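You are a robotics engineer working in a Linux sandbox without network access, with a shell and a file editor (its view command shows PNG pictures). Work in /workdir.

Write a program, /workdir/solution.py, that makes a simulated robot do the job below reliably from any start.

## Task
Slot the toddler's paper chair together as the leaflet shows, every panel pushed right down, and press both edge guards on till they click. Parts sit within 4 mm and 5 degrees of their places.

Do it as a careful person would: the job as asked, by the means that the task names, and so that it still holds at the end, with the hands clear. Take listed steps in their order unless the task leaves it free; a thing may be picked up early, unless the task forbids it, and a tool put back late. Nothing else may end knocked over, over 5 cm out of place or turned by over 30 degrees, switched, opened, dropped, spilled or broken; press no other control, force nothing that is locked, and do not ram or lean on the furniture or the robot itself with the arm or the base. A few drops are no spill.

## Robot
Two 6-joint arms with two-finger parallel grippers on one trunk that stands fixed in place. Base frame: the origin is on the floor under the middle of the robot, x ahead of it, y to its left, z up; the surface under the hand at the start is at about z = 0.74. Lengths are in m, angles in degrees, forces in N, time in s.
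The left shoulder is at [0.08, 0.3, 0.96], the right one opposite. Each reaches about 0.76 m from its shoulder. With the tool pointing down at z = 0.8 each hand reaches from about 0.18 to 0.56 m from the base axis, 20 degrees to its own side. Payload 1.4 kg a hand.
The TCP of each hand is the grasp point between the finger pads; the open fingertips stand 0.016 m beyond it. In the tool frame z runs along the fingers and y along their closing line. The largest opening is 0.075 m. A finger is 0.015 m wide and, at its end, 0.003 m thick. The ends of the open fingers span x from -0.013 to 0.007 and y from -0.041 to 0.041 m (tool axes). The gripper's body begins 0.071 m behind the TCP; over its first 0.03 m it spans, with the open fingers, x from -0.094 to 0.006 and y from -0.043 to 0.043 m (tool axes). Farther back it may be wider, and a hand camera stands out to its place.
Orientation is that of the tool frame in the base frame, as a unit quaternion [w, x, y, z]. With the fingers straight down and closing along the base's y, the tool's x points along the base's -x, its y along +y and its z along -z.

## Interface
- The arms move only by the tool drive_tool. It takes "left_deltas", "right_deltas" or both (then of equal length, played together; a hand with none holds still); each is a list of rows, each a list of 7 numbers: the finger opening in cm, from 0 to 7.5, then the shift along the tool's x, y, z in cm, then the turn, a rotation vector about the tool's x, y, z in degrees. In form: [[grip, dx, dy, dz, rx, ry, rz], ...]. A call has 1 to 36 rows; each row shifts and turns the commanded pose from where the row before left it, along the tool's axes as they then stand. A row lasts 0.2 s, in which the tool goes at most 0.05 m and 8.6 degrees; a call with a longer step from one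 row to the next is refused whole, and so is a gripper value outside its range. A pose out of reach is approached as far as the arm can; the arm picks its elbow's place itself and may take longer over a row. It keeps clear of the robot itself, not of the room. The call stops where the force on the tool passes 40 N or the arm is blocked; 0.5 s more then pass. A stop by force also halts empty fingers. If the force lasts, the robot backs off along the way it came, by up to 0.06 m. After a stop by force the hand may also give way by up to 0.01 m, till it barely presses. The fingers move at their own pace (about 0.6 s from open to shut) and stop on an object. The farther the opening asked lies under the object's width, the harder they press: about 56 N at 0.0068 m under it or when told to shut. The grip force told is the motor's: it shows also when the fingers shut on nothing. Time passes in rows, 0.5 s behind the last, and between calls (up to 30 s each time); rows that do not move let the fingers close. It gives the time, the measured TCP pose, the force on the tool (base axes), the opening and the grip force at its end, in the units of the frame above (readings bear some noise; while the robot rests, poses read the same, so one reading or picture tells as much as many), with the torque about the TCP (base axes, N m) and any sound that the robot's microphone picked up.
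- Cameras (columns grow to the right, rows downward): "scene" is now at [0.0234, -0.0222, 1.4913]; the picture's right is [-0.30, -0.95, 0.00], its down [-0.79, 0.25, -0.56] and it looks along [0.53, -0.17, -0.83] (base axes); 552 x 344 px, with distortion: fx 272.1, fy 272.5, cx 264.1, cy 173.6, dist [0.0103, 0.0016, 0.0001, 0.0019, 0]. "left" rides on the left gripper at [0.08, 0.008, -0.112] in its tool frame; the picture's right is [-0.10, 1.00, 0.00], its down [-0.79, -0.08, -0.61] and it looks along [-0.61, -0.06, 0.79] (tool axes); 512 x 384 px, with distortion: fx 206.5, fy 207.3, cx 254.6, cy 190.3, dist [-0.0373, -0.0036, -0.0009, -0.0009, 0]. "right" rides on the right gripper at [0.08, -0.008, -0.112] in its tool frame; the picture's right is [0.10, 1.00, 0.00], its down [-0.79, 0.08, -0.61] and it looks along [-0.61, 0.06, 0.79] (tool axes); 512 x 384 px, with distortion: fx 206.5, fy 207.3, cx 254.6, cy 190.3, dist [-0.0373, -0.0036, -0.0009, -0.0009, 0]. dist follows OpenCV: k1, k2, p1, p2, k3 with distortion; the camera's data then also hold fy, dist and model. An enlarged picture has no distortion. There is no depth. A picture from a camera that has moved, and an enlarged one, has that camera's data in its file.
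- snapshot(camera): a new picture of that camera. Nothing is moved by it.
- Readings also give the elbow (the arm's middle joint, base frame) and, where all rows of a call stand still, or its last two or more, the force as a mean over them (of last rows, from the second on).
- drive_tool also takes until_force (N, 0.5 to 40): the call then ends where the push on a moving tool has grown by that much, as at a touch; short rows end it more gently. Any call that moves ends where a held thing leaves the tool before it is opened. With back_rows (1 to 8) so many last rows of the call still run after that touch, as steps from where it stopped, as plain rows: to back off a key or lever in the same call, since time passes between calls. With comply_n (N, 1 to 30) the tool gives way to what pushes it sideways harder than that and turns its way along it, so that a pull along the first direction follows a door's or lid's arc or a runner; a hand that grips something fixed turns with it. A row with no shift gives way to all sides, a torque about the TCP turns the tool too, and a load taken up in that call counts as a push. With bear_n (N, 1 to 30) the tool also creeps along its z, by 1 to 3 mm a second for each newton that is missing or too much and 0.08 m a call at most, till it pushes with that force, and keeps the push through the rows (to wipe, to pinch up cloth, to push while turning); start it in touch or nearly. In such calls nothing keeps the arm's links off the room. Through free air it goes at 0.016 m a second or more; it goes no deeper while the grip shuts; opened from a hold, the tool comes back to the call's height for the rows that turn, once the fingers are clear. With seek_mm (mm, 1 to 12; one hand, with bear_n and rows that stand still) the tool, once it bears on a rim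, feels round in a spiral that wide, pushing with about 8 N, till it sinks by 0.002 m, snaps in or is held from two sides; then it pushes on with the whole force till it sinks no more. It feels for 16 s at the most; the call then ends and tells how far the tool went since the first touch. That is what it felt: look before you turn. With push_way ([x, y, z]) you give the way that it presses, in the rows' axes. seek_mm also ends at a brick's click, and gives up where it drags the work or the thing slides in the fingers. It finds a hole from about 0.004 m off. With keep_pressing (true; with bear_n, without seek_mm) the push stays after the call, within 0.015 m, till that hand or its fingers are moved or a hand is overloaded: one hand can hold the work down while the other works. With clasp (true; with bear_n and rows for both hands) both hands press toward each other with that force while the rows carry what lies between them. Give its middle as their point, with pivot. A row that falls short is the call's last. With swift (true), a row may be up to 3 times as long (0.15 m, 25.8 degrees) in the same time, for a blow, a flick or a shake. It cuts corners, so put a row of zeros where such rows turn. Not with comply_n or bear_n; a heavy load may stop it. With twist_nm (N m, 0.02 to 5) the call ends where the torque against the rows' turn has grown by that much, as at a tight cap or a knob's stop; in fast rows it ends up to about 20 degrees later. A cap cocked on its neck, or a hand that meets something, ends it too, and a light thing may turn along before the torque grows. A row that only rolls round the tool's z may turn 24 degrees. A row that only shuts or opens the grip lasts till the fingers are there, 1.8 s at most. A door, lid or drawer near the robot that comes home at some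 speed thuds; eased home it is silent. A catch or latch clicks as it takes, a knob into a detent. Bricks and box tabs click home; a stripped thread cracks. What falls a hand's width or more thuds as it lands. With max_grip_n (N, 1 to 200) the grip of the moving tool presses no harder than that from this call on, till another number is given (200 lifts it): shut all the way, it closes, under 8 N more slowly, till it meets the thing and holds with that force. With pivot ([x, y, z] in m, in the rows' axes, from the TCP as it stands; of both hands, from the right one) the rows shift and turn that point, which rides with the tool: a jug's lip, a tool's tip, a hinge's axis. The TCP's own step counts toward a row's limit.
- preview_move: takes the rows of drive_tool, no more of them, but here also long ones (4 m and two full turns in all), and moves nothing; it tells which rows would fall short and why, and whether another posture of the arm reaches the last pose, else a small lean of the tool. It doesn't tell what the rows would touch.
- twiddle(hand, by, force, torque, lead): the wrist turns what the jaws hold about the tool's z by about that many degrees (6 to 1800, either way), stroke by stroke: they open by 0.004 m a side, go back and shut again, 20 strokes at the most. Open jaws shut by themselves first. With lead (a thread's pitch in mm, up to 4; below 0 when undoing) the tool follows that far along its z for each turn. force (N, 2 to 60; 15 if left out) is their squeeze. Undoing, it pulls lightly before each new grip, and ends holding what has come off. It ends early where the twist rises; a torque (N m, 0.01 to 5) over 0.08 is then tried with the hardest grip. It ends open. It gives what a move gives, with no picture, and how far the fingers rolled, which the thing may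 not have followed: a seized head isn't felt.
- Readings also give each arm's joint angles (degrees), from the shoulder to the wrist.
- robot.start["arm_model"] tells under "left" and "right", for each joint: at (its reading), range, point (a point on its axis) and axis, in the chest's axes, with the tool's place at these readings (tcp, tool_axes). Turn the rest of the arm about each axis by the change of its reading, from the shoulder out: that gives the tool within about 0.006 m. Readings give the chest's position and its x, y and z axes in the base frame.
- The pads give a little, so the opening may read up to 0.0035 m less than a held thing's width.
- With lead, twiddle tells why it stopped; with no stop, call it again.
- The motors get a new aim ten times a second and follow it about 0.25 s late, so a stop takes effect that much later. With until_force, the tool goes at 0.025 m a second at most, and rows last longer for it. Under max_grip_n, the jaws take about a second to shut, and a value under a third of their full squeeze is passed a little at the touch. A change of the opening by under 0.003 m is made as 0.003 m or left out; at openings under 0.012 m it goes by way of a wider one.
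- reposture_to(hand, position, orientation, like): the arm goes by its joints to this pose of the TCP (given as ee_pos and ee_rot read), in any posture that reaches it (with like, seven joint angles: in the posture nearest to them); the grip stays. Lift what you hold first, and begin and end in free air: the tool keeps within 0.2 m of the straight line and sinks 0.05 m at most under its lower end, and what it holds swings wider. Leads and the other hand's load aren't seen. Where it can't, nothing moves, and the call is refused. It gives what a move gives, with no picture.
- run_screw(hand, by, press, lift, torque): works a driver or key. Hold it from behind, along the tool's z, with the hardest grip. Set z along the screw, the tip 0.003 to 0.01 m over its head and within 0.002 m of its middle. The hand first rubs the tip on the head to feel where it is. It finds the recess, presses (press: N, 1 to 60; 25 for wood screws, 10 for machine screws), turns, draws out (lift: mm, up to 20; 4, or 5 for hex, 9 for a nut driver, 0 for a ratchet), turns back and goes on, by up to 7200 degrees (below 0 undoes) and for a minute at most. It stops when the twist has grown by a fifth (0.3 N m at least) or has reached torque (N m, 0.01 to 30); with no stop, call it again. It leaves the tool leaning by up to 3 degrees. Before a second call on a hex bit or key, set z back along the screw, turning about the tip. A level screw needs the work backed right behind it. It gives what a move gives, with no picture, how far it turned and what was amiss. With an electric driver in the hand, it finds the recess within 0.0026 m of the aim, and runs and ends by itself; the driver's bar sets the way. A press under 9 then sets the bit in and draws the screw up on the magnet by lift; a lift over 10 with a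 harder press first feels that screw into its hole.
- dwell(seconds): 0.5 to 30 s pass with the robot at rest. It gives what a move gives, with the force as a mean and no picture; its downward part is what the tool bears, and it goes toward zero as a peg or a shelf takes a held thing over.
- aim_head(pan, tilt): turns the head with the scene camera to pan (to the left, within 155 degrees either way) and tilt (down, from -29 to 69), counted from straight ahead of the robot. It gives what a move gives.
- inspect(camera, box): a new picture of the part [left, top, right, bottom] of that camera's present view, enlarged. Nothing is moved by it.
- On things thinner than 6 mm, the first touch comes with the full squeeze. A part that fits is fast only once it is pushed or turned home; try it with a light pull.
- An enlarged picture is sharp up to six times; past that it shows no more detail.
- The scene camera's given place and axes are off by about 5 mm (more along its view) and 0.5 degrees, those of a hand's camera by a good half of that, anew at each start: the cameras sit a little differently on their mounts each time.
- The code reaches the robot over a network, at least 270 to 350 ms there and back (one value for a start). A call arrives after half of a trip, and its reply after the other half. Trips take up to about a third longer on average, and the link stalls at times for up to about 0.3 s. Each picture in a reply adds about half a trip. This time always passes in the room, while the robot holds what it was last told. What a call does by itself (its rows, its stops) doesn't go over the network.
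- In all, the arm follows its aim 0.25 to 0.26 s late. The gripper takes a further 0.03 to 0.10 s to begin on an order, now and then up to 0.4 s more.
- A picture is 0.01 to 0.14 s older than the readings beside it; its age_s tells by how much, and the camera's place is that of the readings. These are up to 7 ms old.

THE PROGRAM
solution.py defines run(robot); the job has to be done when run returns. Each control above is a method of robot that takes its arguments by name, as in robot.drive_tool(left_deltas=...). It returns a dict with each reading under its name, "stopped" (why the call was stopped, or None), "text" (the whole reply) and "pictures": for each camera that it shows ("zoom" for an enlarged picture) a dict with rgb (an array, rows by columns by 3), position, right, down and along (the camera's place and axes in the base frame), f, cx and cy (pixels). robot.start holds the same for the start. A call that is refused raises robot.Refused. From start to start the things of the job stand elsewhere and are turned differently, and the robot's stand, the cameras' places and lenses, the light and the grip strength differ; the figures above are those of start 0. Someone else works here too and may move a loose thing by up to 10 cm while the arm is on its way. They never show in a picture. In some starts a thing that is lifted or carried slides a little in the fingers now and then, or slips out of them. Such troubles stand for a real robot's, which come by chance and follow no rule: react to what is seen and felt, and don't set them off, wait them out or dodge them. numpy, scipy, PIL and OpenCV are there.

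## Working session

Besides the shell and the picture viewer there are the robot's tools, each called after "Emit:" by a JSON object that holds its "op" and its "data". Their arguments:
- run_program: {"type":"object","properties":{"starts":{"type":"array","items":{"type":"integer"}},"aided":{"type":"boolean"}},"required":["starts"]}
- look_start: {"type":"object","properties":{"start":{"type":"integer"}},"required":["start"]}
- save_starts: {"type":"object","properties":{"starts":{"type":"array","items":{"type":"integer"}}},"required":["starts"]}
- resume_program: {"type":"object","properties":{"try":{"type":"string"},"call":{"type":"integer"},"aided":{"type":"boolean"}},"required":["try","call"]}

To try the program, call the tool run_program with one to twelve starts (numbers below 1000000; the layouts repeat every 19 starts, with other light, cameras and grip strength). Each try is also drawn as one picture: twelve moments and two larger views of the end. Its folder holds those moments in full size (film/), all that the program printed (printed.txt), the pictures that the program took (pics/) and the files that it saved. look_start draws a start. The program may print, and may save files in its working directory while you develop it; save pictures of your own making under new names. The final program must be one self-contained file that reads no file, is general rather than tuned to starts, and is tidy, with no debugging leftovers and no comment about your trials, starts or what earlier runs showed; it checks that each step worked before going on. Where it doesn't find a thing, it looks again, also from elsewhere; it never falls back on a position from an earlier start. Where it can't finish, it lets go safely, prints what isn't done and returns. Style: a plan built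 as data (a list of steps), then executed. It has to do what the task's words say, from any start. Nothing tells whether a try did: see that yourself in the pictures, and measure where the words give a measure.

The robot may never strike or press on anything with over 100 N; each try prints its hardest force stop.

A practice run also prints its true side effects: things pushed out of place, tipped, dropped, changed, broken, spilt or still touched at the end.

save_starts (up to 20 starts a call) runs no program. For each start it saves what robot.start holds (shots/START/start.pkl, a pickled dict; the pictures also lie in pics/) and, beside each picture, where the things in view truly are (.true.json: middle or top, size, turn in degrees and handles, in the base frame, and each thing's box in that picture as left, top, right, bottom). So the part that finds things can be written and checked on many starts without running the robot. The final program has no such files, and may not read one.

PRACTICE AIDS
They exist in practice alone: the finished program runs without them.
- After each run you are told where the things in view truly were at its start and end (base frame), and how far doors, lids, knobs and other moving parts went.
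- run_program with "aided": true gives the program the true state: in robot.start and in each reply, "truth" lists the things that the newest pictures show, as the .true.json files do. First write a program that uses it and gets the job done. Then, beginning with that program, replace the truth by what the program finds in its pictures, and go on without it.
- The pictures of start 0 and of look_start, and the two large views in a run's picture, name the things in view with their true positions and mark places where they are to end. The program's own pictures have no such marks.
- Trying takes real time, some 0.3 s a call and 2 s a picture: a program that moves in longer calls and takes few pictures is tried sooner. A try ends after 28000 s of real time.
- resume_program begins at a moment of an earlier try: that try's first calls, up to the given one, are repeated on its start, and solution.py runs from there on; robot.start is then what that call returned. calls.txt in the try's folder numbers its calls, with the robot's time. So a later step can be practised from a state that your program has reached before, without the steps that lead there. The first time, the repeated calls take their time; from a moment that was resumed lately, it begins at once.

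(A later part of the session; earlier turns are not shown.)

```bash
cd /workdir/dev; cat src/30_vision.py
```

```text
# ---------------------------------------------------------------- fitting outlines to pictures

DIRECTIONS = 12
COLOURS = {  # log red / green, log green / blue, and how far each may be off
    "brown": (0.17, 0.28, 0.11, 0.14), "red": (0.58, 0.62, 0.22, 0.3), "yellow": (0.2, 1.0, 0.18, 0.35),
    "green": (-0.5, 0.37, 0.2, 0.2), "grey": (0.0, -0.03, 0.07, 0.1), "table": (-0.12, 0.07, 0.08, 0.1)}


def camera_pose(picture):
    axes = np.array([picture["right"], picture["down"], picture["along"]]).T
    return pose(Rotation.from_matrix(axes).as_matrix(), picture["position"])


class View:
    """An undistorted picture, its camera's pose and the bodies that may hide something in it."""

    def __init__(self, picture, T, covers=()):
        self.T, self.covers = T, list(covers)
        self.f, self.centre = picture["f"], np.array([picture["cx"], picture["cy"]])
        self.rgb = picture["rgb"]
        if "dist" in picture:
            lens = np.array([[self.f, 0, picture["cx"]], [0, picture["fy"], picture["cy"]], [0, 0, 1]])
            even = lens.copy()
            even[1, 1] = self.f
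            self.rgb = cv2.undistort(self.rgb, lens, np.array(picture["dist"]), None, even)
        self.size = np.array(self.rgb.shape[1::-1])
        self.tones = cv2.GaussianBlur(np.log(self.rgb.astype(np.float32) + 12), (0, 0), 0.8)
        self.maps = {}

    def project(self, points):
        local = (points - self.T[:3, 3]) @ self.T[:3, :3]
        return self.f * local[..., :2] / np.maximum(local[..., 2:], 0.01) + self.centre

    def rays(self, pixels):
        return np.c_[(np.reshape(pixels, (-1, 2)) - self.centre) / self.f, np.ones(np.size(pixels) // 2)] @ self.T[:3, :3].T

    def on_level(self, pixels, z):
        rays = self.rays(pixels)
        return self.T[:3, 3] + rays * (z - self.T[2, 3]) / rays[:, 2:]

    def box_round(self, points, most):
        """The part of the picture that shows these points, enlarged at most so many times."""
        pixels = self.project(points)
        half = self.size / 2 * np.clip(((np.ptp(pixels, axis=0) + 12) / self.size).max(), 1 / most, 1)
        middle = ((pixels.max(0) + pixels.min(0)) / 2).clip(half, self.size - half)
        return np.r_[middle - half, middle + half].astype(int).tolist()

    def holds(self, pixels, margin=3):
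        return ((pixels > margin) & (pixels < self.size - 1 - margin)).all(-1)

    def colour_map(self, colour):
        if colour not in self.maps:
            warm, pale, warm_off, pale_off = COLOURS[colour]
            r, g, b = cv2.split(self.tones)
            self.maps[colour] = np.exp(-0.5 * (((r - g - warm) / warm_off) ** 2 + ((g - b - pale) / pale_off) ** 2) ** 2)
        return self.maps[colour]

    def blank(self, colour, bodies, z):
        """Takes out of a colour's map what the bodies cover of a level."""
        pixels = np.argwhere(self.colour_map(colour) > 0.02)[:, ::-1]
        columns, rows = pixels[hidden(self.on_level(pixels, z), self.T[:3, 3], bodies)].T
        self.maps[colour][rows, columns] = 0

    def at(self, layer, points):
        pixels = np.clip(self.project(points) + 0.5, 0, self.size - 1).astype(int)
        return layer[pixels[..., 1], pixels[..., 0]]

    def colour_at(self, colour, points):
        return self.at(self.colour_map(colour), points)

    def edge_maps(self, blur):
        """For each direction, how strongly the picture shows an edge that runs that way."""
        if 0 not in self.maps:
            gx, gy = (cv2.Sobel(self.tones, cv2.CV_32F, *d, scale=1 / 8) for d in ((1, 0), (0, 1)))
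            layers = []
            for angle in np.arange(DIRECTIONS) * np.pi / DIRECTIONS:
                c, s = np.cos(angle), np.sin(angle)
                line = cv2.warpAffine(np.outer(np.arange(9) == 4, np.ones(9)).astype(np.float32),
                                      cv2.getRotationMatrix2D((4, 4), -angle / DEG, 1), (9, 9))
                step = cv2.filter2D(cv2.addWeighted(gy, c, gx, -s, 0), -1, line / line.sum())
                step = np.sqrt(cv2.transform(step * step, np.ones((1, 3))))
                layers.append(step * step / (step * step + 0.04 ** 2))
            layers = np.array(layers)
            self.maps[0] = layers - 0.7 * layers.mean(0)
        if blur not in self.maps:
            self.maps[blur] = np.array([np.pad(cv2.GaussianBlur(m, (0, 0), blur)[1:-1, 1:-1], 1) for m in self.maps[0]])
        return self.maps[blur]

    def profiles(self, pixels, halves, reach):
        """Edge strength across each piece of edge, in half pixels from -reach to reach."""
        normals = unit(halves) @ [[0, 1], [-1, 0]]
        steps = np.arange(-reach - 1.5, reach + 1.6, 0.5)
        grid = (pixels[:, None, None] + normals[:, None, None] * steps[:, None, None]
                + halves[:, None, None] * np.linspace(-1, 1, 7)[:, None])
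        grid = grid.reshape(len(pixels), -1, 2).astype(np.float32)
        strips = cv2.remap(self.tones, grid, None, cv2.INTER_LINEAR, borderMode=cv2.BORDER_REPLICATE)
        strips = strips.reshape(len(pixels), len(steps), 7, 3)
        tone = np.concatenate([strips.mean(2), 1.5 * strips[..., 0].std(2)[..., None]], axis=2)
        return normals, np.linalg.norm(tone[:, 4:] - tone[:, :-4], axis=2) / 2


class Freedom:
    """Bodies and cameras that may have moved together, about a pivot pose, by about sigma."""

    def __init__(self, members, pivot, sigma):
        self.members, self.pivot, self.sigma = list(members), pose(turn_of(pivot), pivot[:3, 3]), sigma
        self.gone, self.home = np.zeros(6), self.pivot

    def move_to(self, pivot):
        self.move(twist(self.pivot, pivot))
        self.gone = twist(self.home, self.pivot)

    def move(self, step):
        motion = moved(self.pivot, step) @ inverse(self.pivot)
        for member in self.members:
            member.T = motion @ member.T
        self.pivot = moved(self.pivot, step)
        self.gone += step

    def sign(self, body, view):
        return (body in self.members) - (view in self.members)


def hidden(points, eye, bodies):
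    """Which points have a box of one of the bodies between them and the eye."""
    result = np.zeros(len(points), bool)

    def crosses(start, ray, length, boxes):
        near, far = np.full((len(start), len(boxes)), body.shape.skin), length[:, None]
        for k in range(3):
            a, b = ((boxes[:, end, k] - start[:, k, None]) / ray[:, k, None] for end in (0, 1))
            near, far = np.maximum(near, np.minimum(a, b)), np.minimum(far, np.maximum(a, b))
        return (near < far).any(1)

    for body in dict.fromkeys(bodies):
        local = inverse(body.T)
        start = apply(local, points)
        ray = apply(local, eye) - start
        length = np.linalg.norm(ray, axis=1)
        ray = ray / length[:, None] + 1e-9
        near = np.flatnonzero(~result & crosses(start, ray, length, body.shape.hull[None]))
        result[near] = crosses(start[near], ray[near], length[near], body.shape.boxes + [[0.2 * MM], [-0.2 * MM]])
    return result


def seen_edges(view, body, bodies, margin=3):
    """Indices of the body's pieces of edge that the view should show."""
    shape, eye = body.shape, view.T[:3, 3]
    points = apply(body.T, shape.middle)
    pixels = view.project(points)
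    toward = unit(apply(inverse(body.T), eye) - shape.middle)
    facing = (shape.faces * toward[:, None]).sum(2).max(1) > 0.02
    ahead = (points - eye) @ view.T[:3, 2] > 0.03
    long = np.linalg.norm(view.project(apply(body.T, shape.middle + shape.half)) - pixels, axis=1) > 0.7
    index = np.flatnonzero(facing & ahead & long & view.holds(pixels, margin))
    return index[~hidden(points[index], eye, list(bodies) + view.covers)]


def edge_score(view, points, angles, blur):
    """Mean edge strength under candidate sets of points (candidates, points, 3)."""
    pixels = np.clip(view.project(points) + 0.5, 0, view.size - 1).astype(int)
    layer = np.round(angles * DIRECTIONS / np.pi).astype(int) % DIRECTIONS
    return view.edge_maps(blur)[layer, pixels[..., 1], pixels[..., 0]].mean(-1)


def search(freedom, views, bodies, others=(), tries=1500):
    """Moves one freedom to where its edges best meet those of the pictures, within about 3 sigma."""
    random = np.random.default_rng(0)
    groups = []
    for view in views:
        parts = [(freedom.sign(b, view), b, seen_edges(view, b, [*bodies, *others]))
                 for b in bodies if freedom.sign(b, view)]
        if sum(len(index) for *_, index in parts) < 12:
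            continue
        points = np.vstack([apply(b.T, b.shape.middle[index]) for _, b, index in parts])
        tips = np.vstack([apply(b.T, (b.shape.middle + b.shape.half)[index]) for _, b, index in parts])
        way = view.project(tips) - view.project(points)
        angles = np.arctan2(way[:, 1], way[:, 0]) % np.pi
        alike = np.cos(2 * (angles[:, None] - angles[None, ::4])) > 0.8
        rarity = 1 / np.sqrt(1 + alike.sum(1))
        pick = random.choice(len(points), min(220, len(points)), replace=False, p=rarity / rarity.sum())
        groups.append((view, parts[0][0], apply(inverse(freedom.pivot), points[pick]), angles[pick]))
    if not groups:
        return

    def score(steps, blur):
        turns = Rotation.from_rotvec(steps[:, 3:]).as_matrix()
        total = -0.004 * (((steps + freedom.gone) / freedom.sigma) ** 2).sum(1)
        for view, sign, points, angles in groups:
            if sign > 0:
                points = points @ turns.transpose(0, 2, 1) + steps[:, None, :3]
            else:
                points = (points - steps[:, None, :3]) @ turns
            total += edge_score(view, apply(freedom.pivot, points), angles, blur) * min(1, len(angles) / 120)
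        return total

    steps = random.normal(size=(tries, 6)) * freedom.sigma - freedom.gone
    steps[0] = 0
    for blur, keep, scatter in ((4, 60, 0.4), (4, 40, 0.25), (2, 25, 0.15), (2, 15, 0.08), (1, 8, 0.04)):
        best = steps[np.argsort(-score(steps, blur))[:keep]]
        children = best[random.integers(keep, size=tries // 3)]
        mixed = (best[random.integers(keep, size=len(children))] - best[random.integers(keep, size=len(children))])
        steps = np.vstack([best, children + random.normal(size=children.shape) * freedom.sigma * scatter * 0.5
                           + mixed * random.random((len(children), 1)) * 0.6])
    freedom.move(steps[score(steps, 1).argmax()])


def refine(freedoms, views, bodies, others=(), reaches=(5, 4, 3, 2, 2, 2)):
    """Least squares on the nearest edges. Returns the freedoms' covariances."""
    sigma = np.concatenate([f.sigma for f in freedoms])
    everything = [*bodies, *others]
    for k, reach in enumerate(reaches):
        if k in (0, 3):
            seen = [(view, body, seen_edges(view, body, everything)) for view in views for body in bodies
                    if any(f.sign(body, view) for f in freedoms)]
        normal = np.diag(sigma ** -2.0)
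        right = -np.concatenate([f.gone for f in freedoms]) / sigma ** 2
        for view, body, index in seen:
            if not len(index):
                continue
            points, normals, offsets, weights = edge_offsets(view, body, index, reach)
            local = (points - view.T[:3, 3]) @ view.T[:3, :3]
            slope = np.c_[normals, -(normals * local[:, :2]).sum(1) / local[:, 2]] * view.f / local[:, 2:]
            slope = slope @ view.T[:3, :3].T
            rows = np.hstack([f.sign(body, view) * np.hstack([slope @ f.pivot[:3, :3], np.cross(
                points - f.pivot[:3, 3], slope) @ f.pivot[:3, :3]]) for f in freedoms])
            weights = weights / (1 + (offsets / (0.35 * reach)) ** 2) / 1.2 ** 2
            normal += rows.T @ (rows * weights[:, None])
            right += rows.T @ (offsets * weights)
        step = np.linalg.solve(normal, right)
        for k, freedom in enumerate(freedoms):
            freedom.move(step[6 * k:6 * k + 6])
    return np.sqrt(np.diag(np.linalg.inv(normal))).reshape(-1, 6)


def edge_offsets(view, body, index, reach):
    """For pieces of edge: where they are, their normals in the picture, how far off the picture's edge is, its weight."""
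    points = apply(body.T, body.shape.middle[index])
    pixels = view.project(points)
    halves = view.project(apply(body.T, (body.shape.middle + body.shape.half)[index])) - pixels
    normals, strength = view.profiles(pixels, halves, reach)
    before, here, after = strength[:, :-2], strength[:, 1:-1], strength[:, 2:]
    steps = np.arange(-reach, reach + 0.1, 0.5)
    clear = here ** 2 / (here ** 2 + 0.04 ** 2) * ((here > before) & (here >= after) & (here > 0.015))
    rows, best = np.arange(len(index)), (clear * np.sqrt(here) * np.exp(-(steps / reach) ** 2)).argmax(1)
    before, here, after = before[rows, best], here[rows, best], after[rows, best]
    offsets = steps[best] + 0.25 * (after - before) / np.maximum(2 * here - before - after, 1e-6) * (clear[rows, best] > 0)
    return points, normals, offsets, clear[rows, best]


def agreement(views, bodies, others, ends_only=False):
    """The share of the bodies' visible edges that the pictures show in their place, and their number."""
    hits = []
    for view, body in itertools.product(views, bodies):
        index = seen_edges(view, body, [body, *(b for b in others if b is not body)])
        index = index[body.shape.at_end[index]] if ends_only else index
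        if len(index):
            _, _, offsets, weights = edge_offsets(view, body, index, 3)
            hits += list((abs(offsets) < 1.1) & (weights > 0.25))
    return (np.mean(hits) if hits else 0.0), len(hits)


def match(freedom, views, bodies, others, widths, enough):
    """Fits one freedom, searching ever more widely till enough of the edges agree. Returns their share.

    A wider search has to do clearly better to be believed.
    """
    best, sigma = None, freedom.sigma
    for width in widths:
        freedom.move_to(freedom.home)
        freedom.sigma = sigma * width
        if width >= 1:
            search(freedom, views, bodies, others, int(1500 * width))
        refine([freedom], views, bodies, others, (3, 2, 2))
        share, count = agreement(views, bodies, [*bodies, *others])
        if best is None or share > best[0] + 0.05 + 3 / max(count, 1):
            best = share, freedom.pivot, freedom.sigma
        if best[0] >= enough:
            break
    freedom.move_to(best[1])
    freedom.sigma = best[2]
    return best[0]


def slide(view, body, others, most=0.015, step=0.5 * MM):
    """Moves a painted board along its length to where its ends and notches best bound the paint in a picture."""
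    (low, high), boxes, eye = body.shape.hull, body.shape.boxes, view.T[:3, 3]
    face = np.sign(apply(inverse(body.T), eye)[1]) * high[1]
    grid = np.array([(x, face, z) for z in np.arange(low[2] + 3 * MM, high[2] - 2 * MM, 2 * MM)
                     for x in np.arange(low[0] - most, high[0] + most, step)])
    inside = ((grid[:, None] >= boxes[:, 0]) & (grid[:, None] <= boxes[:, 1]))[..., ::2].all(2).any(1)
    points = apply(body.T, grid)
    shown = view.holds(view.project(points)) & ~hidden(points, eye, [b for b in others if b is not body] + view.covers)
    if (shown & inside).any():
        hues = np.diff(view.at(view.tones, points))
        unlike = np.linalg.norm(hues - np.median(hues[shown & inside], axis=0), axis=1)
        votes = np.clip((0.24 - unlike) / 0.1, -1, 1) * shown
        count = int(most / step)
        best = max(range(-count, count + 1), key=lambda k: np.roll(inside, k) @ votes - 0.03 * k * k)
        body.T = body.T @ shift(X * best * step)


def sweep(view, bodies, xs, ys, yaws, others=(), plain=None, roll=0.0):
    """Yields distinct poses on a level grid for the first body, with the rest riding on it, the likeliest first.

    They are clear of the others; plain gives points on the body that should all look equally bright.
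    """
    home = [b.T for b in bodies]
    rides = [pose(X * roll) @ inverse(home[0]) @ T for T in home]
    places = np.array(list(itertools.product(xs, ys, [home[0][2, 3]])))
    middle = places.mean(0)
    random, scores = np.random.default_rng(0), []
    for yaw in yaws:
        for body, ride in zip(bodies, rides):
            body.T = pose(Z * yaw, middle) @ ride
        seen = [(b, seen_edges(view, b, bodies, margin=-1000)) for b in bodies]
        points = np.vstack([apply(b.T, b.shape.middle[index]) for b, index in seen])
        way = view.project(np.vstack([apply(b.T, (b.shape.middle + b.shape.half)[index]) for b, index in seen]))
        way -= view.project(points)
        pick = random.permutation(len(points))[:160]
        offsets = (places - middle)[:, None]
        colour = np.mean([view.colour_at(b.colour, apply(b.T, b.shape.inside[:max(8, 48 // len(bodies))]) + offsets).mean(1)
                          for b in bodies], axis=0)
        score, likely = 0.3 * colour, colour > 0.5 * colour.max()
        score[likely] += edge_score(view, points[pick] + offsets[likely], np.arctan2(*way[pick].T[::-1]), 2)
        if plain is not None:
            score[likely] -= view.at(view.tones[..., 1], apply(bodies[0].T, plain) + offsets[likely]).std(1)
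        scores.append(score)
    for body, T in zip(bodies, home):
        body.T = T
    found = []
    for k in np.argsort(-np.ravel(scores))[:4000]:
        T = pose(Z * yaws[k // len(places)], places[k % len(places)])
        inside = apply(T @ rides[0], bodies[0].shape.inside)[None]
        distinct = all((abs(twist(T, other)[[0, 1, 5]]) > [0.06, 0.018, 0.15]).any() for other in found)
        if distinct and clearance(inside, np.zeros(inside.shape[1]), others)[0] > 0:
            found.append(T)
            yield T @ rides[0]
```

```bash
cd /workdir/dev; cat src/40_arm.py src/50_hand.py
```

```text
# ---------------------------------------------------------------- arms

UPPER_ARM, FOREARM, WRIST, WRIST_MOTOR = 0.264, 0.2523, 0.074, 0.075
SHOULDER_OUT, ELBOW_BEND = 0.02, 13.76 * DEG
WRIST_TO_TCP = np.array([0.044, 0.0, 0.166])
JOINTS = [0, 1, 3, 4, 5, 6]
FINGER = [(15, 5, -9, 3), (5, 6, -16, 5), (-5, 6, -26, 8), (-15, 6, -35, 12), (-25, 6, -45, 15),
          (-35, 6, -55, 19), (-45, 7, -68, 23), (-55, 8, -90, 26), (-66, 8, -96, 26)]  # z, x, x, thickness


def hand_balls(opening):
    """Balls (x, y, z, radius) that fill the gripper; the fingers' come first."""
    balls = []
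    for z, front, back, thick in FINGER:
        r = thick / 2
        for x in np.linspace(back + r, front - r, int((front - back) / max(thick, 9)) + 2):
            balls += [(x, s * (opening / MM / 2 + r), min(z, 15 - r), r) for s in (-1, 1)]
    balls += [(x, y, -83, 13) for x in (-83, -64, -44, -24, -5) for y in (-32, -11, 11, 32)]
    balls += [(-44, 0, z, 33) for z in (-115, -140, -166)] + [(-85, 0, -103, 16)]
    balls += [(x, 0, -119, 11) for x in (5, 25, 45, 65)] + [(86, 0, -115, 20)]
    return np.array(balls) * MM


@functools.lru_cache(64)
def hand_shape(opening):
    """The gripper as boxes, a little too large, to tell what it hides."""
    boxes = [((-100, 9), (-47, 47), (-97, -68)), ((-80, -10), (-34, 34), (-200, -97))]
    for (z0, *_), (z1, front, back, thick) in zip(FINGER, FINGER[1:]):
        half = opening / MM / 2
        boxes += [((back - 1, front + 1), sorted((s * (half - 1), s * (half + thick + 1))), (z1, z0 + 2)) for s in (-1, 1)]
    return Shape(boxes)


CAMERA_BOOM = Shape([((-10, 72), (-14, 14), (-127, -111)), ((70, 103), (-22, 22), (-132, -98))])
LINKS = [Shape([((-half, length / MM + 0.8 * half), (-half, half), (-half, half))])
         for length, half in ((UPPER_ARM, 62), (FOREARM, 48), (WRIST, 54), (WRIST_MOTOR, 38))]


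class Arm:
    """Kinematics of one arm, for many poses at once."""

    def __init__(self, start, side):
        model = start["arm_model"][side]
        self.side, self.sign = side, 1 if side == "left" else -1
        points = np.array(model["point"]) @ np.array(start["chest axes"]) + start["chest position"]
        self.base = np.r_[points[0, :2], points[1, 2]]
        self.limits = np.array(model["range"])[JOINTS] * DEG

    def forward(self, q):
        """Tool poses, and the places of shoulder, elbow, wrist, hand joint and that joint's motor."""
        q = np.atleast_2d(q)
        swing, tip = -self.sign * q[:, :1], q[:, 1:4].sum(1, keepdims=True)
        out = np.cos(swing) * X + np.sin(swing) * Y
        across = np.cross(Z, out)

        def way(angle):
            return np.sin(angle) * out + np.cos(angle) * Z

        shoulder = self.base + SHOULDER_OUT * out
        elbow = shoulder + UPPER_ARM * way(q[:, 1:2])
        wrist = elbow + FOREARM * way(q[:, 1:2] + q[:, 2:3] - ELBOW_BEND)
        hand = wrist + WRIST * way(tip)
        lean, roll = self.sign * (q[:, 4:5] - np.pi / 2), -self.sign * q[:, 5:]
        z = np.cos(lean) * way(tip) + np.sin(lean) * across
        plain = np.cross(across, way(tip))
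        x = np.cos(roll) * plain + np.sin(roll) * np.cross(z, plain)
        T = np.tile(np.eye(4), (len(q), 1, 1))
        T[:, :3, :3] = np.stack([x, np.cross(z, x), z], axis=2)
        T[:, :3, 3] = hand + T[:, :3, :3] @ WRIST_TO_TCP
        return T, np.stack([shoulder, elbow, wrist, hand, hand - WRIST_MOTOR * plain], axis=1)

    def solve(self, T):
        """Joint angles for tool poses, and the room left to the nearest limit (degrees, or mm of reach)."""
        T = np.reshape(T, (-1, 4, 4))
        x, z = T[:, :3, 0], T[:, :3, 2]
        hand = T[:, :3, 3] - T[:, :3, :3] @ WRIST_TO_TCP - self.base
        out = unit(hand * [1, 1, 0])
        across = np.cross(Z, out)
        tip = np.arctan2((z * out).sum(1), z[:, 2]) % (2 * np.pi)
        link = np.sin(tip)[:, None] * out + np.cos(tip)[:, None] * Z
        plain = np.cross(across, link)
        wrist = hand - WRIST * link - SHOULDER_OUT * out
        reach = np.linalg.norm(wrist, axis=1)
        bend = np.arccos(np.clip((reach ** 2 - UPPER_ARM ** 2 - FOREARM ** 2) / (2 * UPPER_ARM * FOREARM), -1, 1))
        lift = (np.arctan2((wrist * out).sum(1), wrist[:, 2])
                - np.arctan2(FOREARM * np.sin(bend), UPPER_ARM + FOREARM * np.cos(bend)))
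        q = np.c_[-self.sign * np.arctan2(out[:, 1], out[:, 0]), lift, bend + ELBOW_BEND, tip - lift - bend - ELBOW_BEND,
                  np.pi / 2 + self.sign * np.arcsin(np.clip((z * across).sum(1), -1, 1)),
                  -self.sign * np.arctan2((x * np.cross(z, plain)).sum(1), (x * plain).sum(1))]
        room = np.minimum(q - self.limits[:, 0], self.limits[:, 1] - q) / DEG - [0, 0, 0, 0, 8, 0]
        return q, np.minimum(room.min(1), (UPPER_ARM + FOREARM - reach) / MM / 2)

    def slopes(self, q):
        """How the tool shifts and turns, in its own axes, with each joint."""
        poses = self.forward(q + np.vstack([np.zeros(6), 1e-4 * np.eye(6)]))[0]
        return np.array([twist(poses[0], T) for T in poses[1:]]).T / 1e-4

    def link_balls(self, joints):
        """Balls along the links, from the places of the joints."""
        rows = [(0, 0.0, 60), (0, 0.35, 50), (0, 0.7, 55), (1, 0.0, 65), (1, 0.25, 50), (1, 0.5, 40), (1, 0.75, 38),
                (2, 0.0, 44), (2, 0.6, 48), (3, 0.55, 38), (3, 1.0, 40)]
        return (np.stack([joints[:, k] * (1 - s) + joints[:, k + 1] * s for k, s, _ in rows], axis=1),
                np.array([r for *_, r in rows]) * MM)

    def link_bodies(self, q):
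        """The links as boxes, to tell what they hide."""
        joints = self.forward(q)[1][0]
        across = unit(np.cross(Z, joints[0] - self.base))
        return [Body("link", link, pose(np.c_[unit(b - a), across, np.cross(unit(b - a), across)], a))
                for a, b, link in zip(joints, joints[1:], LINKS)]


def clearance(centres, radii, bodies, far=0.04):
    """For each set of balls (sets, balls, 3): its least distance from the bodies, up to far."""
    least = np.full(len(centres), far)
    low, high = centres.min((0, 1)) - radii.max() - far, centres.max((0, 1)) + radii.max() + far
    for body in bodies:
        corners = body.corners()
        if (corners.min(0) > high).any() or (corners.max(0) < low).any():
            continue
        local = apply(inverse(body.T), centres)
        hull = body.shape.hull
        sets, balls = np.nonzero((np.maximum(hull[0] - local, local - hull[1]).max(2) < radii + far))
        if len(sets):
            near = local[sets, balls][:, None]
            outside = np.maximum(body.shape.boxes[:, 0] - near, near - body.shape.boxes[:, 1])
            apart = np.linalg.norm(outside.clip(0), axis=2) + outside.max(2).clip(None, 0)
            np.minimum.at(least, sets, apart.min(1) - radii[balls])
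    return least


def overlap(body, others):
    """The share of a body that lies within the outer bounds of others."""
    points = apply(body.T, body.shape.inside)
    return sum(np.mean(((local > other.shape.hull[0]) & (local < other.shape.hull[1])).all(1))
               for other in others for local in [apply(inverse(other.T), points)])


def carried(T, balls):
    """Where balls that ride on the tool are at each of its poses."""
    return balls[:, :3] @ T[:, :3, :3].transpose(0, 2, 1) + T[:, None, :3, 3]


DOWNWARD = np.array([[-1.0, 0, 0], [0, 1, 0], [0, 0, -1]])


def top_grip(at, tilt, spin=0.0):
    """A tool pose in a part's axes: fingers down and closing along y, tipped toward x, spun about the vertical."""
    return pose(Z * spin, at) @ pose(-Y * tilt) @ pose(DOWNWARD)


# ---------------------------------------------------------------- hands

PARKED = np.array([-65.0, 10, 85, 70, 90, 0]) * DEG
STIFFNESS = np.array([80.0, 80, 80, 10, 10, 10])  # N m per radian
ROW_SHIFT, ROW_TURN = 0.046, 8.0 * DEG


class Trouble(Exception):
    """A step did not go as it should."""


class Unclear(Trouble):
    """The pictures do not show what they should."""


class Offsets:
    """Learns from pictures how the true joints and tool differ from their readings."""

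    TOOL = spread(3, 0.4)

    def __init__(self, arm):
        self.arm, self.seen = arm, []
        self.postures, self.weights, self.tool = np.zeros((0, 6)), np.zeros((0, 6)), np.eye(4)

    def likeness(self, q, ages):
        apart = ((q[:, None] - self.postures) ** 2).sum(2)
        return DEG ** 2 * (2.0 ** 2 + 0.7 ** 2 * np.exp(-apart / 1.5) + 0.25 ** 2 * np.exp(-apart / 0.3 - ages / 2))

    def joints(self, q):
        q = np.atleast_2d(q)
        return self.likeness(q, np.arange(len(self.postures))[::-1]) @ self.weights

    def true(self, q):
        """True tool poses and joint places at joint readings."""
        T, joints = self.arm.forward(q + self.joints(q))
        return T @ self.tool, joints

    def reading(self, T):
        """The joint readings at which the tool truly has these poses, and the room left to the limits."""
        true, room = self.arm.solve(T @ inverse(self.tool))
        q = true - self.joints(true - self.joints(true))
        return q, np.minimum(room, self.arm.solve(self.arm.forward(q)[0])[1])

    def doubt(self, T):
        """From 0 to 1: how unlike all postures seen so far the one for this pose is."""
        return np.linalg.norm(self.postures - self.reading(T)[0], axis=1).min(initial=1.2) / 1.2

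    def learn(self, q, T, sigma):
        self.seen = self.seen[-39:] + [(q, T, sigma, self.arm.slopes(q))]
        postures, poses, sigmas, slopes = (np.array(column) for column in zip(*self.seen))
        count = len(postures)
        self.postures, self.weights, self.tool = postures, np.zeros((count, 6)), np.eye(4)
        alike = self.likeness(postures, abs(np.arange(count)[:, None] - np.arange(count)))
        rows = slopes.reshape(-1, 6)
        gram = (rows @ rows.T * np.kron(alike, np.ones((6, 6))) + np.kron(np.ones((count, count)), np.diag(self.TOOL ** 2)))
        noise, pull = np.hypot(sigmas, spread(0.3, 0.08)).ravel() ** 2, np.zeros((count, 6))
        for _ in range(3):
            guess = self.arm.forward(postures + alike @ self.weights)[0] @ self.tool
            left = np.ravel([twist(A, B) for A, B in zip(guess, poses)]) - noise * pull.ravel()
            pull += np.linalg.solve(gram + np.diag(noise), left).reshape(count, 6)
            self.weights = np.einsum("nij,ni->nj", slopes, pull)
            self.tool = moved(np.eye(4), self.TOOL ** 2 * pull.sum(0))


class Hand:
    """An arm with its gripper and camera; hold is the pose of its load in the tool."""

    def __init__(self, cell, side):
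        self.cell, self.side, self.arm = cell, side, Arm(cell.reading, side)
        self.offsets = Offsets(self.arm)
        self.command, self.opening = self.read(), min(0.075, self.tells("opening"))
        self.load, self.hold, self.width, self.last_grip, self.watching = None, None, 0.0, None, None
        picture = cell.reading["pictures"][side]
        self.camera = View(picture, inverse(self.command) @ camera_pose(picture))

    def tells(self, name):
        return self.cell.reading[f"{self.side}_{name}"]

    def read(self):
        w, *v = self.tells("ee_rot")
        return pose(Rotation.from_quat([*v, w]).as_matrix(), self.tells("ee_pos"))

    def joints(self):
        return self.arm.solve(self.read())[0][0]

    def where(self):
        return self.offsets.true(self.joints())[0][0]

    def take(self, part, hold):
        self.load, self.hold, self.width, part.on = part, hold, float(self.tells("opening")), self
        part.T = self.where() @ hold

    def bodies(self, q=None):
        """Gripper, camera and links at these joint readings, or where they are now."""
        q = self.joints() if q is None else q
        T = self.offsets.true(q)[0][0]
        return [Body("hand", hand_shape(self.tells("opening")), T), Body("camera", CAMERA_BOOM, T),
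                *self.arm.link_bodies(q + self.offsets.joints(q))]

    def bodies_at(self, *poses):
        return [body for q in self.offsets.reading(np.array(poses))[0] for body in self.bodies(q)]

    # ------------------------------------------------------------ moving

    def rows(self, postures):
        """Rows that lead the command through these joint readings, none of them too long."""
        rows = []
        for T in self.arm.forward(postures)[0]:
            for count in range(int(max(np.linalg.norm(twist(self.command, T).reshape(2, 3), axis=1)
                                       / [0.049, 8.5 * DEG])) + 1, 0, -1):
                step = twist(self.command, T) / count
                self.command = moved(self.command, step)
                rows.append([self.opening * 100, *(step[:3] * 100).tolist(), *(step[3:] / DEG).tolist()])
        return rows

    def play(self, postures, **options):
        """Moves through joint readings. Returns why the move was stopped, if it was."""
        start, rows, self.watching = self.command, self.rows(postures), None
        for first in range(0, len(rows), 36):
            reply = self.cell.call("drive_tool", **{self.side + "_deltas": rows[first:first + 36]}, **options)
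            if "row's line" in (reply["stopped"] or ""):
                way = twist(start, self.command)
                self.command = moved(start, way * (twist(start, self.read())[:3] @ way[:3] / max(way[:3] @ way[:3], 1e-9)).clip(0, 1))
                return reply["stopped"]
            if reply["stopped"] or "now the measured" in reply["text"] or "out of reach" in reply["text"]:
                self.command = self.read()
                return reply["stopped"] or "out of reach"
        return None

    def aim(self):
        return self.arm.solve(self.command)[0][0]

    def grip(self, opening, **options):
        self.opening = float(opening)
        self.play(self.aim(), **options)
        return self.tells("opening")

    def straight(self, T, speed=0.1, onward=False, **options):
        """Takes the tool along a line to a true pose; onward keeps the lead that the command has over it."""
        lead = (self.aim() - self.joints()) * onward
        start = self.offsets.true(self.aim() - lead)[0][0]
        way = twist(start, T)
        count = int(max(np.linalg.norm(way[:3]) / speed * 5, np.linalg.norm(way[3:]) / ROW_TURN * 1.5)) + 1
        postures, room = self.offsets.reading(np.array([moved(start, way * k / count) for k in range(1, count + 1)]))
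        if room.min() < -1:
            raise Trouble(f"the {self.side} arm cannot reach there")
        return self.play(postures + lead, **options)

    def leaning(self, q, force):
        """The command at which the joints' springs push the tool with a force."""
        return q + self.arm.slopes(q)[:3].T @ (force @ self.arm.forward(q)[0][0, :3, :3]) / STIFFNESS

    def push(self, force):
        """Pushes for a moment on something that holds the tool up."""
        rest = self.aim()
        way = np.linspace(rest, self.leaning(self.joints(), force), int(np.linalg.norm(force) / 5) + 4)
        way = way[np.cumprod(self.arm.solve(self.arm.forward(way)[0])[1] > -1) > 0]
        self.play(np.vstack([way[1:], way[-1:], way[::-1], rest]))

    def withdraw(self, way, **options):
        """Shifts the tool till the readings show it, however hard the command pressed it against something."""
        goal = shift(way) @ self.where()
        for _ in range(3):
            if self.straight(goal, **options):
                return
            if (goal - self.where())[:3, 3] @ unit(way) < 0.012:
                return self.take_up_lag()
            self.command = self.read()

    def take_up_lag(self):
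        """In free air the command cannot be far from the readings, whatever it was taken to be."""
        lag = twist(self.command, self.read())
        self.command = moved(self.command, lag * np.clip(np.linalg.norm(lag * [1, 1, 1, 0.2, 0.2, 0.2]) / 0.012, 0.1, 1))

    def settle(self, T, within=1.0 * MM):
        """Makes up for the joints' friction till the readings put the tool at a true pose."""
        goal = self.offsets.reading(T)[0][0]
        for _ in range(4):
            off = twist(self.where(), T)
            if np.linalg.norm(off * [1, 1, 0.5, 0.1, 0.1, 0.1]) < within:
                break
            self.play(self.aim() + goal - self.joints())

    def paced(self, corners):
        """Joint readings along a path, one per row, slow at its ends."""
        fine = np.vstack([np.linspace(a, b, 40) for a, b in zip(corners, corners[1:])])
        T = self.arm.forward(fine)[0]
        turns = Rotation.from_matrix(T[:-1, :3, :3].transpose(0, 2, 1) @ T[1:, :3, :3]).magnitude()
        rows = np.max([np.linalg.norm(np.diff(T[:, :3, 3], axis=0), axis=1) / ROW_SHIFT, turns / ROW_TURN,
                       abs(np.diff(fine, axis=0)).max(1) / (10 * DEG)], axis=0)
        gone = np.r_[0, np.cumsum(rows)]
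        steps = np.r_[0.5, np.ones(int(gone[-1])), 0.5]
        marks = np.cumsum(steps) * gone[-1] / steps.sum()
        return np.array([np.interp(marks, gone, joint) for joint in fine.T]).T

    def travel(self, goal, opening=None):
        """Goes round everything to joint readings or to a true pose."""
        if goal.ndim == 2:
            (goal,), (room,) = self.offsets.reading(goal)
            if room < -1:
                raise Trouble(f"the {self.side} arm cannot reach there")
        self.opening = self.opening if opening is None else opening
        self.take_up_lag()
        stopped = self.play(self.paced(self.route(self.aim(), goal)))
        if stopped:
            raise Trouble(f"the {self.side} arm was stopped on its way: {stopped}")
        self.take_up_lag()

    def parked(self):
        return abs(self.aim() - PARKED).max() < 0.1

    def park(self):
        if not self.parked():
            self.travel(PARKED)

    # ------------------------------------------------------------ keeping clear

    def room(self, q, obstacles, balls):
        """How far links, and balls that ride on the tool, keep from the obstacles at these joint readings."""
        T, joints = self.offsets.true(q)
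        links, radii = self.arm.link_balls(joints)
        riding = carried(T, balls)
        own = np.linalg.norm(riding[:, ::3, None] - links[:, None, :7], axis=3) - balls[::3, 3, None] - radii[:7]
        ahead = ((joints[:, 3] - joints[:, 0]) * unit(joints[:, 0] - self.arm.base)).sum(1)
        return np.min([clearance(riding, balls[:, 3], obstacles), clearance(links, radii, obstacles),
                       own.min((1, 2)) + 0.01, ahead - 0.07], axis=0)

    def ease(self, *stations):
        """For candidate tool poses at several stations, each given with an opening and its obstacles:
        the least room to limits (degrees) and obstacles (mm). The fingertips may come closer."""
        least = np.full(len(stations[0][0]), 12.0)
        for poses, opening, obstacles in stations:
            q, room = self.offsets.reading(poses)
            least, balls = np.minimum(least, room), hand_balls(opening)
            balls[balls[:, 2] > -0.03, 3] -= 10 * MM
            hopeful = np.flatnonzero(least > -3)
            for some in np.array_split(hopeful, len(hopeful) // 100 + 1) if len(hopeful) else ():
                least[some] = np.minimum(least[some], self.room(q[some], obstacles, balls) / MM)
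        return least

    def route(self, start, goal):
        """Corners of a clear path between two joint readings, found by two trees that grow toward each other."""
        obstacles = self.cell.obstacles(self)
        balls = hand_balls(max(self.opening, self.tells("opening")))
        if self.load:
            riding = self.load.shape.balls
            balls = np.vstack([balls, np.c_[apply(self.hold, riding[:, :3]), riding[:, 3]]])
        ends = np.array([start, goal])
        at_ends = self.room(ends, obstacles, balls) - 2 * MM
        random = np.random.default_rng(0)

        def reached(a, b):
            """The last clear posture on the way from a to b."""
            q = np.linspace(a, b, int(np.linalg.norm((b - a) * [1, 1, 1, 0.7, 0.6, 0.4]) / 0.04) + 2)
            needed = (at_ends + 0.03 * np.linalg.norm(q[:, None] - ends, axis=2)).min(1).clip(None, 0.03)
            for first in range(0, len(q), 10):
                blocked = self.room(q[first:first + 10], obstacles, balls) < needed[first:first + 10]
                if blocked.any():
                    return q[max(0, first + blocked.argmax() - 1)]
            return b

        def grow(tree, toward):
            path = min(tree, key=lambda p: np.linalg.norm(p[-1] - toward))
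            end = reached(path[-1], toward)
            if end is toward or np.linalg.norm(end - path[-1]) > 0.05:
                path = path + [end]
                tree.append(path)
            return path

        trees, target = [[[start]], [[goal]]], goal
        for turn in range(600):
            near = grow(trees[turn % 2], target)
            far = grow(trees[1 - turn % 2], near[-1])
            if far[-1] is near[-1]:
                break
            target = ends[random.integers(2)] + (goal - start) * random.uniform(-0.4, 0.4) + [0, -0.15, -0.1, 0.1, 0, 0]
            target += random.normal(size=6) * min(0.7, 0.15 + turn / 150)
            target = target.clip(*(self.arm.limits + np.outer([5, 55, 22, 5, 15, 5], [DEG, 0]) - [0, 6 * DEG]).T)
        else:
            raise Trouble(f"the {self.side} arm finds no clear way")
        path = (near + far[::-1])[::-1 if turn % 2 else 1]
        path = [start] + [b for a, b in zip(path, path[1:]) if b is not a]
        for _ in range(24):
            if len(path) < 3:
                break
            first, last = np.sort(random.choice(len(path) - 1, 2, replace=False))
            a, b = (path[k] + (path[k + 1] - path[k]) * s for k, s in zip((first, last), random.uniform(-0.5, 1.5, 2).clip(0, 1)))
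            if reached(a, b) is b:
                path = path[:first + 1] + [a, b] + path[last + 1:]
        return path
```

```bash
cd /workdir/dev; cat src/60_cell.py
```

```text
# ---------------------------------------------------------------- what stands where

TABLE_TOP = 0.74
HEAD_AIMS = (0, 53), (8, 58), (-6, 50)
ON_TABLE = spread([2, 2, 0.3], [0.05, 0.05, 0.4])
FALLEN_SPREAD = spread(4, [6, 1.5, 1.5])
IN_HAND = spread([3, 2, 3], [0.6, 2.5, 0.6]), spread([3, 2, 3], [2.2, 2.5, 1])  # thin things, wide things
TABLE = Body("table", Shape([((-300, 1500), (-1500, 1500), (640, 740))]), np.eye(4))
TRUNK = Body("trunk", Shape([((-300, 170), (-450, 450), (640, 862)), ((-300, 10), (-70, 70), (640, 1600)),
                             ((-300, 80), (-110, 110), (1400, 1600))]), np.eye(4))
RACK = [("rear bar", BAR, 0, -119, "brown"), ("front bar", BAR, 0, -85, "brown"),  # panels in the stand's axes
        ("right rib", RIB, 40, -51, "brown"), ("middle rib", RIB, 40, -17, "brown"), ("left rib", RIB, 40, 17, "brown"),
        ("yellow slat", SLAT, 0, 51, "yellow"), ("green slat", SLAT, 0, 85, "green"), ("red slat", SLAT, 0, 119, "red")]
SHAPES = {"channel": CHANNEL, **{name: shape for name, shape, *_ in RACK}}


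class Cell:
    """The robot and everything on its table."""

    def __init__(self, robot):
        self.robot, self.reading = robot, dict(robot.start)
        self.left, self.right = self.hands = Hand(self, "left"), Hand(self, "right")
        self.head_fix, self.wide = np.eye(4), None
        self.frame = Body("frame", FRAME, shift(Z * TABLE_TOP))
        self.stand = Body("stand", STAND, shift(Z * TABLE_TOP), "grey")
        self.things = [self.frame, self.stand, *self.racked()]
        self.beyond, self.lost, self.heard = [], [], ""

    def call(self, control, **arguments):
        try:
            reply = getattr(self.robot, control)(**arguments)
        except self.robot.Refused as refusal:
            raise Trouble(f"{control} was refused: {refusal}") from None
        self.reading.update(reply)
        self.heard += str(reply.get("heard") or "")
        for hand in self.hands:
            if hand.load:
                hand.load.T = hand.where() @ hand.hold
                if hand.tells("opening") < hand.width - 3.5 * MM:
                    part, part.on, hand.load, hand.command = hand.load, None, None, hand.read()
                    raise Trouble(f"the {part.name} slipped out of the {hand.side} hand")
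        return reply

    def racked(self):
        """The panels as the stand holds them."""
        return [Body(name, shape, self.stand.T @ shift([x * MM, y * MM, PLATE * MM - shape.hull[0, 2]]), colour, self.stand)
                for name, shape, x, y, colour in RACK]

    def waiting(self, name):
        """The parts of this name that are not in the chair yet."""
        parts = [body for body in self.things if body.name == name and body.on is not self.frame]
        if not parts:
            raise Trouble(f"the {name} is not found")
        return parts

    def placed(self, name, place):
        """The part of this name that was let go at a place in the chair, if there is one."""
        return next((part for part in self.group(self.frame) if part.name == name
                     and np.linalg.norm((part.T - self.frame.T @ place)[:2, 3]) < 0.02), None)

    def group(self, body):
        return [body] + [part for part in self.things if part.on is body]

    def holder(self):
        return next((hand for hand in self.hands if hand.load), None)

    def other(self, hand):
        return self.right if hand is self.left else self.left

    def fixtures(self, but=None):
        return [TABLE, TRUNK, *self.beyond, *(body for body in self.things if body is not but)]

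    def obstacles(self, hand):
        return self.fixtures(hand.load) + self.other(hand).bodies()

    def make_way(self, hand):
        """Parks the other hand."""
        self.other(hand).park()

    # ------------------------------------------------------------ pictures

    def head_view(self, points=None):
        """The scene camera's picture, enlarged on these points if any are given."""
        if points is None:
            picture = self.call("snapshot", camera="scene")["pictures"]["scene"]
        else:
            picture = self.call("inspect", camera="scene", box=self.wide.box_round(points, 6))["pictures"]["zoom"]
        return View(picture, camera_pose(picture) @ self.head_fix, self.left.bodies() + self.right.bodies())

    def hand_view(self, hand, points=None):
        if points is None:
            picture = self.call("snapshot", camera=hand.side)["pictures"][hand.side]
        else:
            box = hand.camera.box_round(apply(inverse(hand.where()), points), 2.5)
            picture = self.call("inspect", camera=hand.side, box=box)["pictures"]["zoom"]
        covers = hand.bodies()[:1] + self.other(hand).bodies()
        return View(picture, hand.where() @ inverse(hand.read()) @ camera_pose(picture), covers)

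    def observe(self, hand, points, loose=(), detail=None, apart=None):
        """Corrects the places of a hand, its load and the things around from new pictures, and returns these.

        The scene camera is enlarged on points, the hand's on detail. loose pairs parts with how far they may be off;
        apart is a part that is left out of it.
        """
        near = [self.hand_view(hand)] + ([] if detail is None else [self.hand_view(hand, detail)])
        views = near + [self.head_view(points)]
        known = [b for b in self.things if b is not apart]
        standing = [b for b in known if b.on is not hand]
        tool = Body("tool", None, hand.where())
        held = [hand.load] if hand.load else []
        freedoms = [Freedom(self.group(b), b.T, ON_TABLE) for b in standing if not b.on]
        for freedom in freedoms[:2]:
            members = [b for b in freedom.members if b is not apart]
            if agreement(views[-1:], members, self.things)[1] > 100:
                if match(freedom, views[-1:], members, self.things, (0.9, 4), 0.68) < (0.55 if members[1:] else 0.45):
                    raise Unclear(f"the {members[0].name} is not where it was")
        doubt = hand.offsets.doubt(tool.T)
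        freedoms.append(Freedom([tool, *near, *(v.covers[0] for v in near), *held], tool.T, spread(3 + 5 * doubt, 0.9 + 1.4 * doubt)))
        match(freedoms[-1], near, standing, self.things, (1, 1.6, 2.6), 0.66)
        singles = [Freedom([part], part.T, sigma) for part, sigma in loose]
        for single in singles:
            match(single, views, single.members, self.things, (1, 2.5), 0.66)
        for part in held:
            singles.append(Freedom([part], tool.T, IN_HAND[hand.width > 0.02]))
            plain = agreement(views[-1:], held, self.things)[1] > 45
            match(singles[-1], views, held, self.things, (0.4, 1, 2.5) if plain else (0.1, 1, 2.5), 0.8 if plain else 0.5)
        sigmas = refine(freedoms + singles, views, known, self.things, (3, 3, 2, 2, 2, 2))
        share, count = agreement(near, standing, self.things)
        if share > 0.52 and count >= 20:
            hand.offsets.learn(hand.joints(), tool.T, sigmas[len(freedoms) - 1])
        elif count >= 100:
            raise Unclear(f"the {hand.side} hand's camera does not show what it should")
        self.note_holds()
        return views

    def note_holds(self):
        for hand in self.hands:
            if hand.load:
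                hand.hold = inverse(hand.where()) @ hand.load.T

    def measure(self, hand, part, sigma, points, detail):
        """Fits a part to the pictures of an idle hand and of the head. Returns the share of its edges that agree."""
        views = self.observe(hand, points, (), detail, part)
        share = match(Freedom([part], part.T, sigma), views, [part], self.things, (0.3, 1, 1.8), 0.8)
        if part.shape is SLAT:
            slide(views[-1], part, self.things)
            share = match(Freedom([part], part.T, sigma), views, [part], self.things, (0.3,), 0.8)
        self.note_holds()
        print("   measured", round(share, 2), ["%.2f/%d" % agreement([v], [part], self.things) for v in views])
        return share

    # ------------------------------------------------------------ finding things

    def find(self, body, xs, ys, yaws):
        """Finds the frame or the stand, with all that is slotted into it. Returns the view that shows it."""
        group = self.group(body)

        def candidates():
            if self.beyond:
                yield body.T, 0.68
            yield from ((T, 0.55) for T in itertools.islice(sweep(self.wide, group, xs, ys, yaws * DEG), 4))

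        for T, enough in candidates():
            freedom = Freedom(group, body.T, ON_TABLE)
            freedom.move_to(T)
            view = self.head_view(np.vstack([member.corners() for member in group]))
            before, fine = view.T, Freedom(group, body.T, spread([6, 6, 0.1], [0.01, 0.01, 1.5]))
            search(fine, [view], group)
            refine([fine, Freedom([view], view.T, self.head_spread())], [view], group)
            if agreement([view], group, self.things if self.beyond else group)[0] > enough:
                view.T = before
                return view
            Freedom(group, body.T, ON_TABLE).move_to(freedom.home)
        if self.beyond and group == [self.stand]:
            return self.head_view(body.corners())
        raise Unclear(f"the {body.name} is not found")

    def head_spread(self):
        return spread([4, 4, 7], 0.4) * (0.1 if self.beyond else 1)

    def find_furniture(self):
        """Finds frame and stand, and levels the scene camera by them."""
        views = [self.find(self.frame, np.arange(0.28, 0.7, 0.008), np.arange(-0.28, 0.3, 0.008), np.arange(-42, 43, 3))]
        views.append(self.find(self.stand, np.arange(0.26, 0.7, 0.01), self.frame.T[1, 3] + np.arange(0.22, 0.5, 0.006),
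                               np.arange(-27, 28, 3)))
        before = views[0].T
        freedoms = [Freedom(self.group(b), b.T, spread([8, 8, 0.1], [0.01, 0.01, 1.5])) for b in (self.frame, self.stand)]
        freedoms.append(Freedom(views, before, self.head_spread()))
        refine(freedoms, views, self.group(self.frame) + self.group(self.stand), reaches=(7, 6, 5, 4, 3, 2, 2, 2))
        self.head_fix = self.head_fix @ inverse(before) @ views[0].T
        self.wide.T = self.wide.T @ inverse(before) @ views[0].T

    def missing(self, name):
        return (len(CHANNEL_X) if name == "channel" else 1) - sum(body.name == name for body in self.things)

    def find_channels(self):
        """Finds the channels that still lie to the right of the frame."""
        probe = Body("channel", CHANNEL, shift(Z * (TABLE_TOP + PLATE * MM - CHANNEL.hull[0, 2])))
        top = np.array(list(itertools.product(np.linspace(-135, 135, 10), (-15, 0, 15), [26.5]))) * MM
        self.wide.blank("brown", self.things, probe.corners()[:, 2].max())
        places = sweep(self.wide, [probe], np.arange(0.24, 0.7, 0.008), np.arange(-0.75, self.frame.T[1, 3] - 0.1, 0.005),
                       np.arange(-45, 46, 3) * DEG, self.things[:], top)
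        found = []
        for T in itertools.islice((T for T in places if overlap(Body("channel", CHANNEL, T), found) < 0.3), 10):
            channel = Body("channel", CHANNEL, T)
            view = self.head_view(channel.corners())
            freedom = Freedom([channel], T @ shift(Z * CHANNEL.hull[1, 2]), spread([6, 5, 2], [5, 0.4, 2]))
            search(freedom, [view], [channel], self.things, 900)
            refine([freedom], [view], [channel], self.things)
            print("   channel", channel.T[:3, 3].round(3), "%.2f/%d" % agreement([view], [channel], self.things), "%.2f/%d" % agreement([view], [channel], self.things, True))
            if overlap(channel, found) < 0.05 and agreement([view], [channel], self.things)[0] > 0.6:
                found.append(channel)
                self.things.append(channel)
            if not self.missing("channel"):
                break

    def fallen_poses(self, part):
        """Likely poses round where a part was lost: upright, leaning or flat, on the table, the stand or the seat."""
        xs, ys = (middle + np.arange(-0.12, 0.121, step) for middle, step in zip(part.T[:2, 3], (0.008, 0.005)))
        yaws, view = heading(part.T) + np.arange(-36, 37, 3) * DEG, self.head_view()
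        others = [body for body in self.things if body is not self.stand]
        for floor, roll in itertools.product((15, SEAT_TOP), np.arange(-90, 91, 30) * DEG):
            below = apply(pose(X * roll), part.shape.corners)[:, 2].min()
            probe = Body(part.name, part.shape, shift(Z * (TABLE_TOP + floor * MM - below)), part.colour)
            yield from itertools.islice(sweep(view, [probe], xs, ys, yaws, others, roll=roll), 3 if floor < 99 else 1)

    def find_fallen(self, part):
        """Looks for the pose of a lost part that explains the most of the picture. Returns whether there is one."""
        places = [self.frame.T @ step.place for step in PLAN if step.part == part.name]
        poses = places + list(self.fallen_poses(part))
        view = self.head_view(np.vstack([apply(T, part.shape.corners) for T in poses[len(places):]]))

        def explained(bodies):
            share, count = agreement([view], bodies, bodies)
            return (share - 0.5) * count

        fits, plain = [], explained(self.things)
        for T in poses:
            probe = Body(part.name, part.shape, T, part.colour)
            share = match(Freedom([probe], T, FALLEN_SPREAD), [view], [probe], self.things, (1,), 1)
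            if share > 0.55 and overlap(probe, [b for b in self.things if b.shape is part.shape]) < 0.3:
                fits.append((explained(self.things + [probe]) - plain, probe))
        for gain, probe in sorted(fits, key=lambda fit: -fit[0])[:3]:
            close = self.head_view(probe.corners())
            share = match(Freedom([probe], probe.T, FALLEN_SPREAD), [close], [probe], self.things, (0.3, 1), 0.85)
            print("   fallen", part.name, round(gain), round(share, 2), probe.T[:3, 3].round(3), round(heading(probe.T) / DEG), probe.T[2, :3].round(2))
            if gain > 8 and share > 0.7:
                if any(abs(twist(T, probe.T)[:2]).max() < 0.008 for T in places) and probe.T[2, 2] > 0.95:
                    probe.on = self.frame
                self.things.append(probe)
                return True
        return False

    def survey(self):
        """With both arms parked: finds everything that is not in a hand, with the head turned otherwise if need be."""
        self.lost += [body for body in self.things if not body.on and body.name in SHAPES]
        for aim in HEAD_AIMS:
            self.call("aim_head", pan=aim[0], tilt=aim[1])
            self.wide = self.head_view()
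            self.things = [b for b in self.things if b.on or b in (self.frame, self.stand)]
            try:
                self.find_furniture()
            except Unclear:
                if aim == HEAD_AIMS[-1]:
                    raise
                continue
            if self.missing("channel"):
                self.find_channels()
            for part in self.lost:
                if self.missing(part.name) and overlap(part, [b for b in self.things if b.name == part.name]) < 0.5:
                    self.find_fallen(part)
            if not any(map(self.missing, SHAPES)):
                self.lost = []
                break
        self.beyond = self.beyond or self.unknown_ground()

    def unknown_ground(self):
        """Boxes that keep the arms from whatever else stands behind the channels or left of the stand."""
        back = max(channel.corners()[:, 0].max() for channel in self.waiting("channel")) / MM + 30
        side, left = (f(b.corners()[:, 1]) / MM for f, b in ((np.min, self.frame), (np.max, self.stand)))
        return [Body("beyond", Shape([box]), np.eye(4)) for box in (((back, 1200), (-900, side - 30), (740, 1010)),
                                                                  ((100, 1200), (left + 50, 1200), (740, 870)))]

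    def open_view(self):
        """Raises both hands and swings them out of the scene camera's way."""
        rows = {}
        for hand in self.hands:
            raised = hand.arm.solve(shift(Z * 0.12) @ hand.command)[0][0]
            rows[hand.side + "_deltas"] = hand.rows(hand.paced([hand.aim(), raised, PARKED]))
        length = max(map(len, rows.values()))
        self.call("drive_tool", **{k: r + [[r[-1][0], 0, 0, 0, 0, 0, 0]] * (length - len(r)) for k, r in rows.items()})
```

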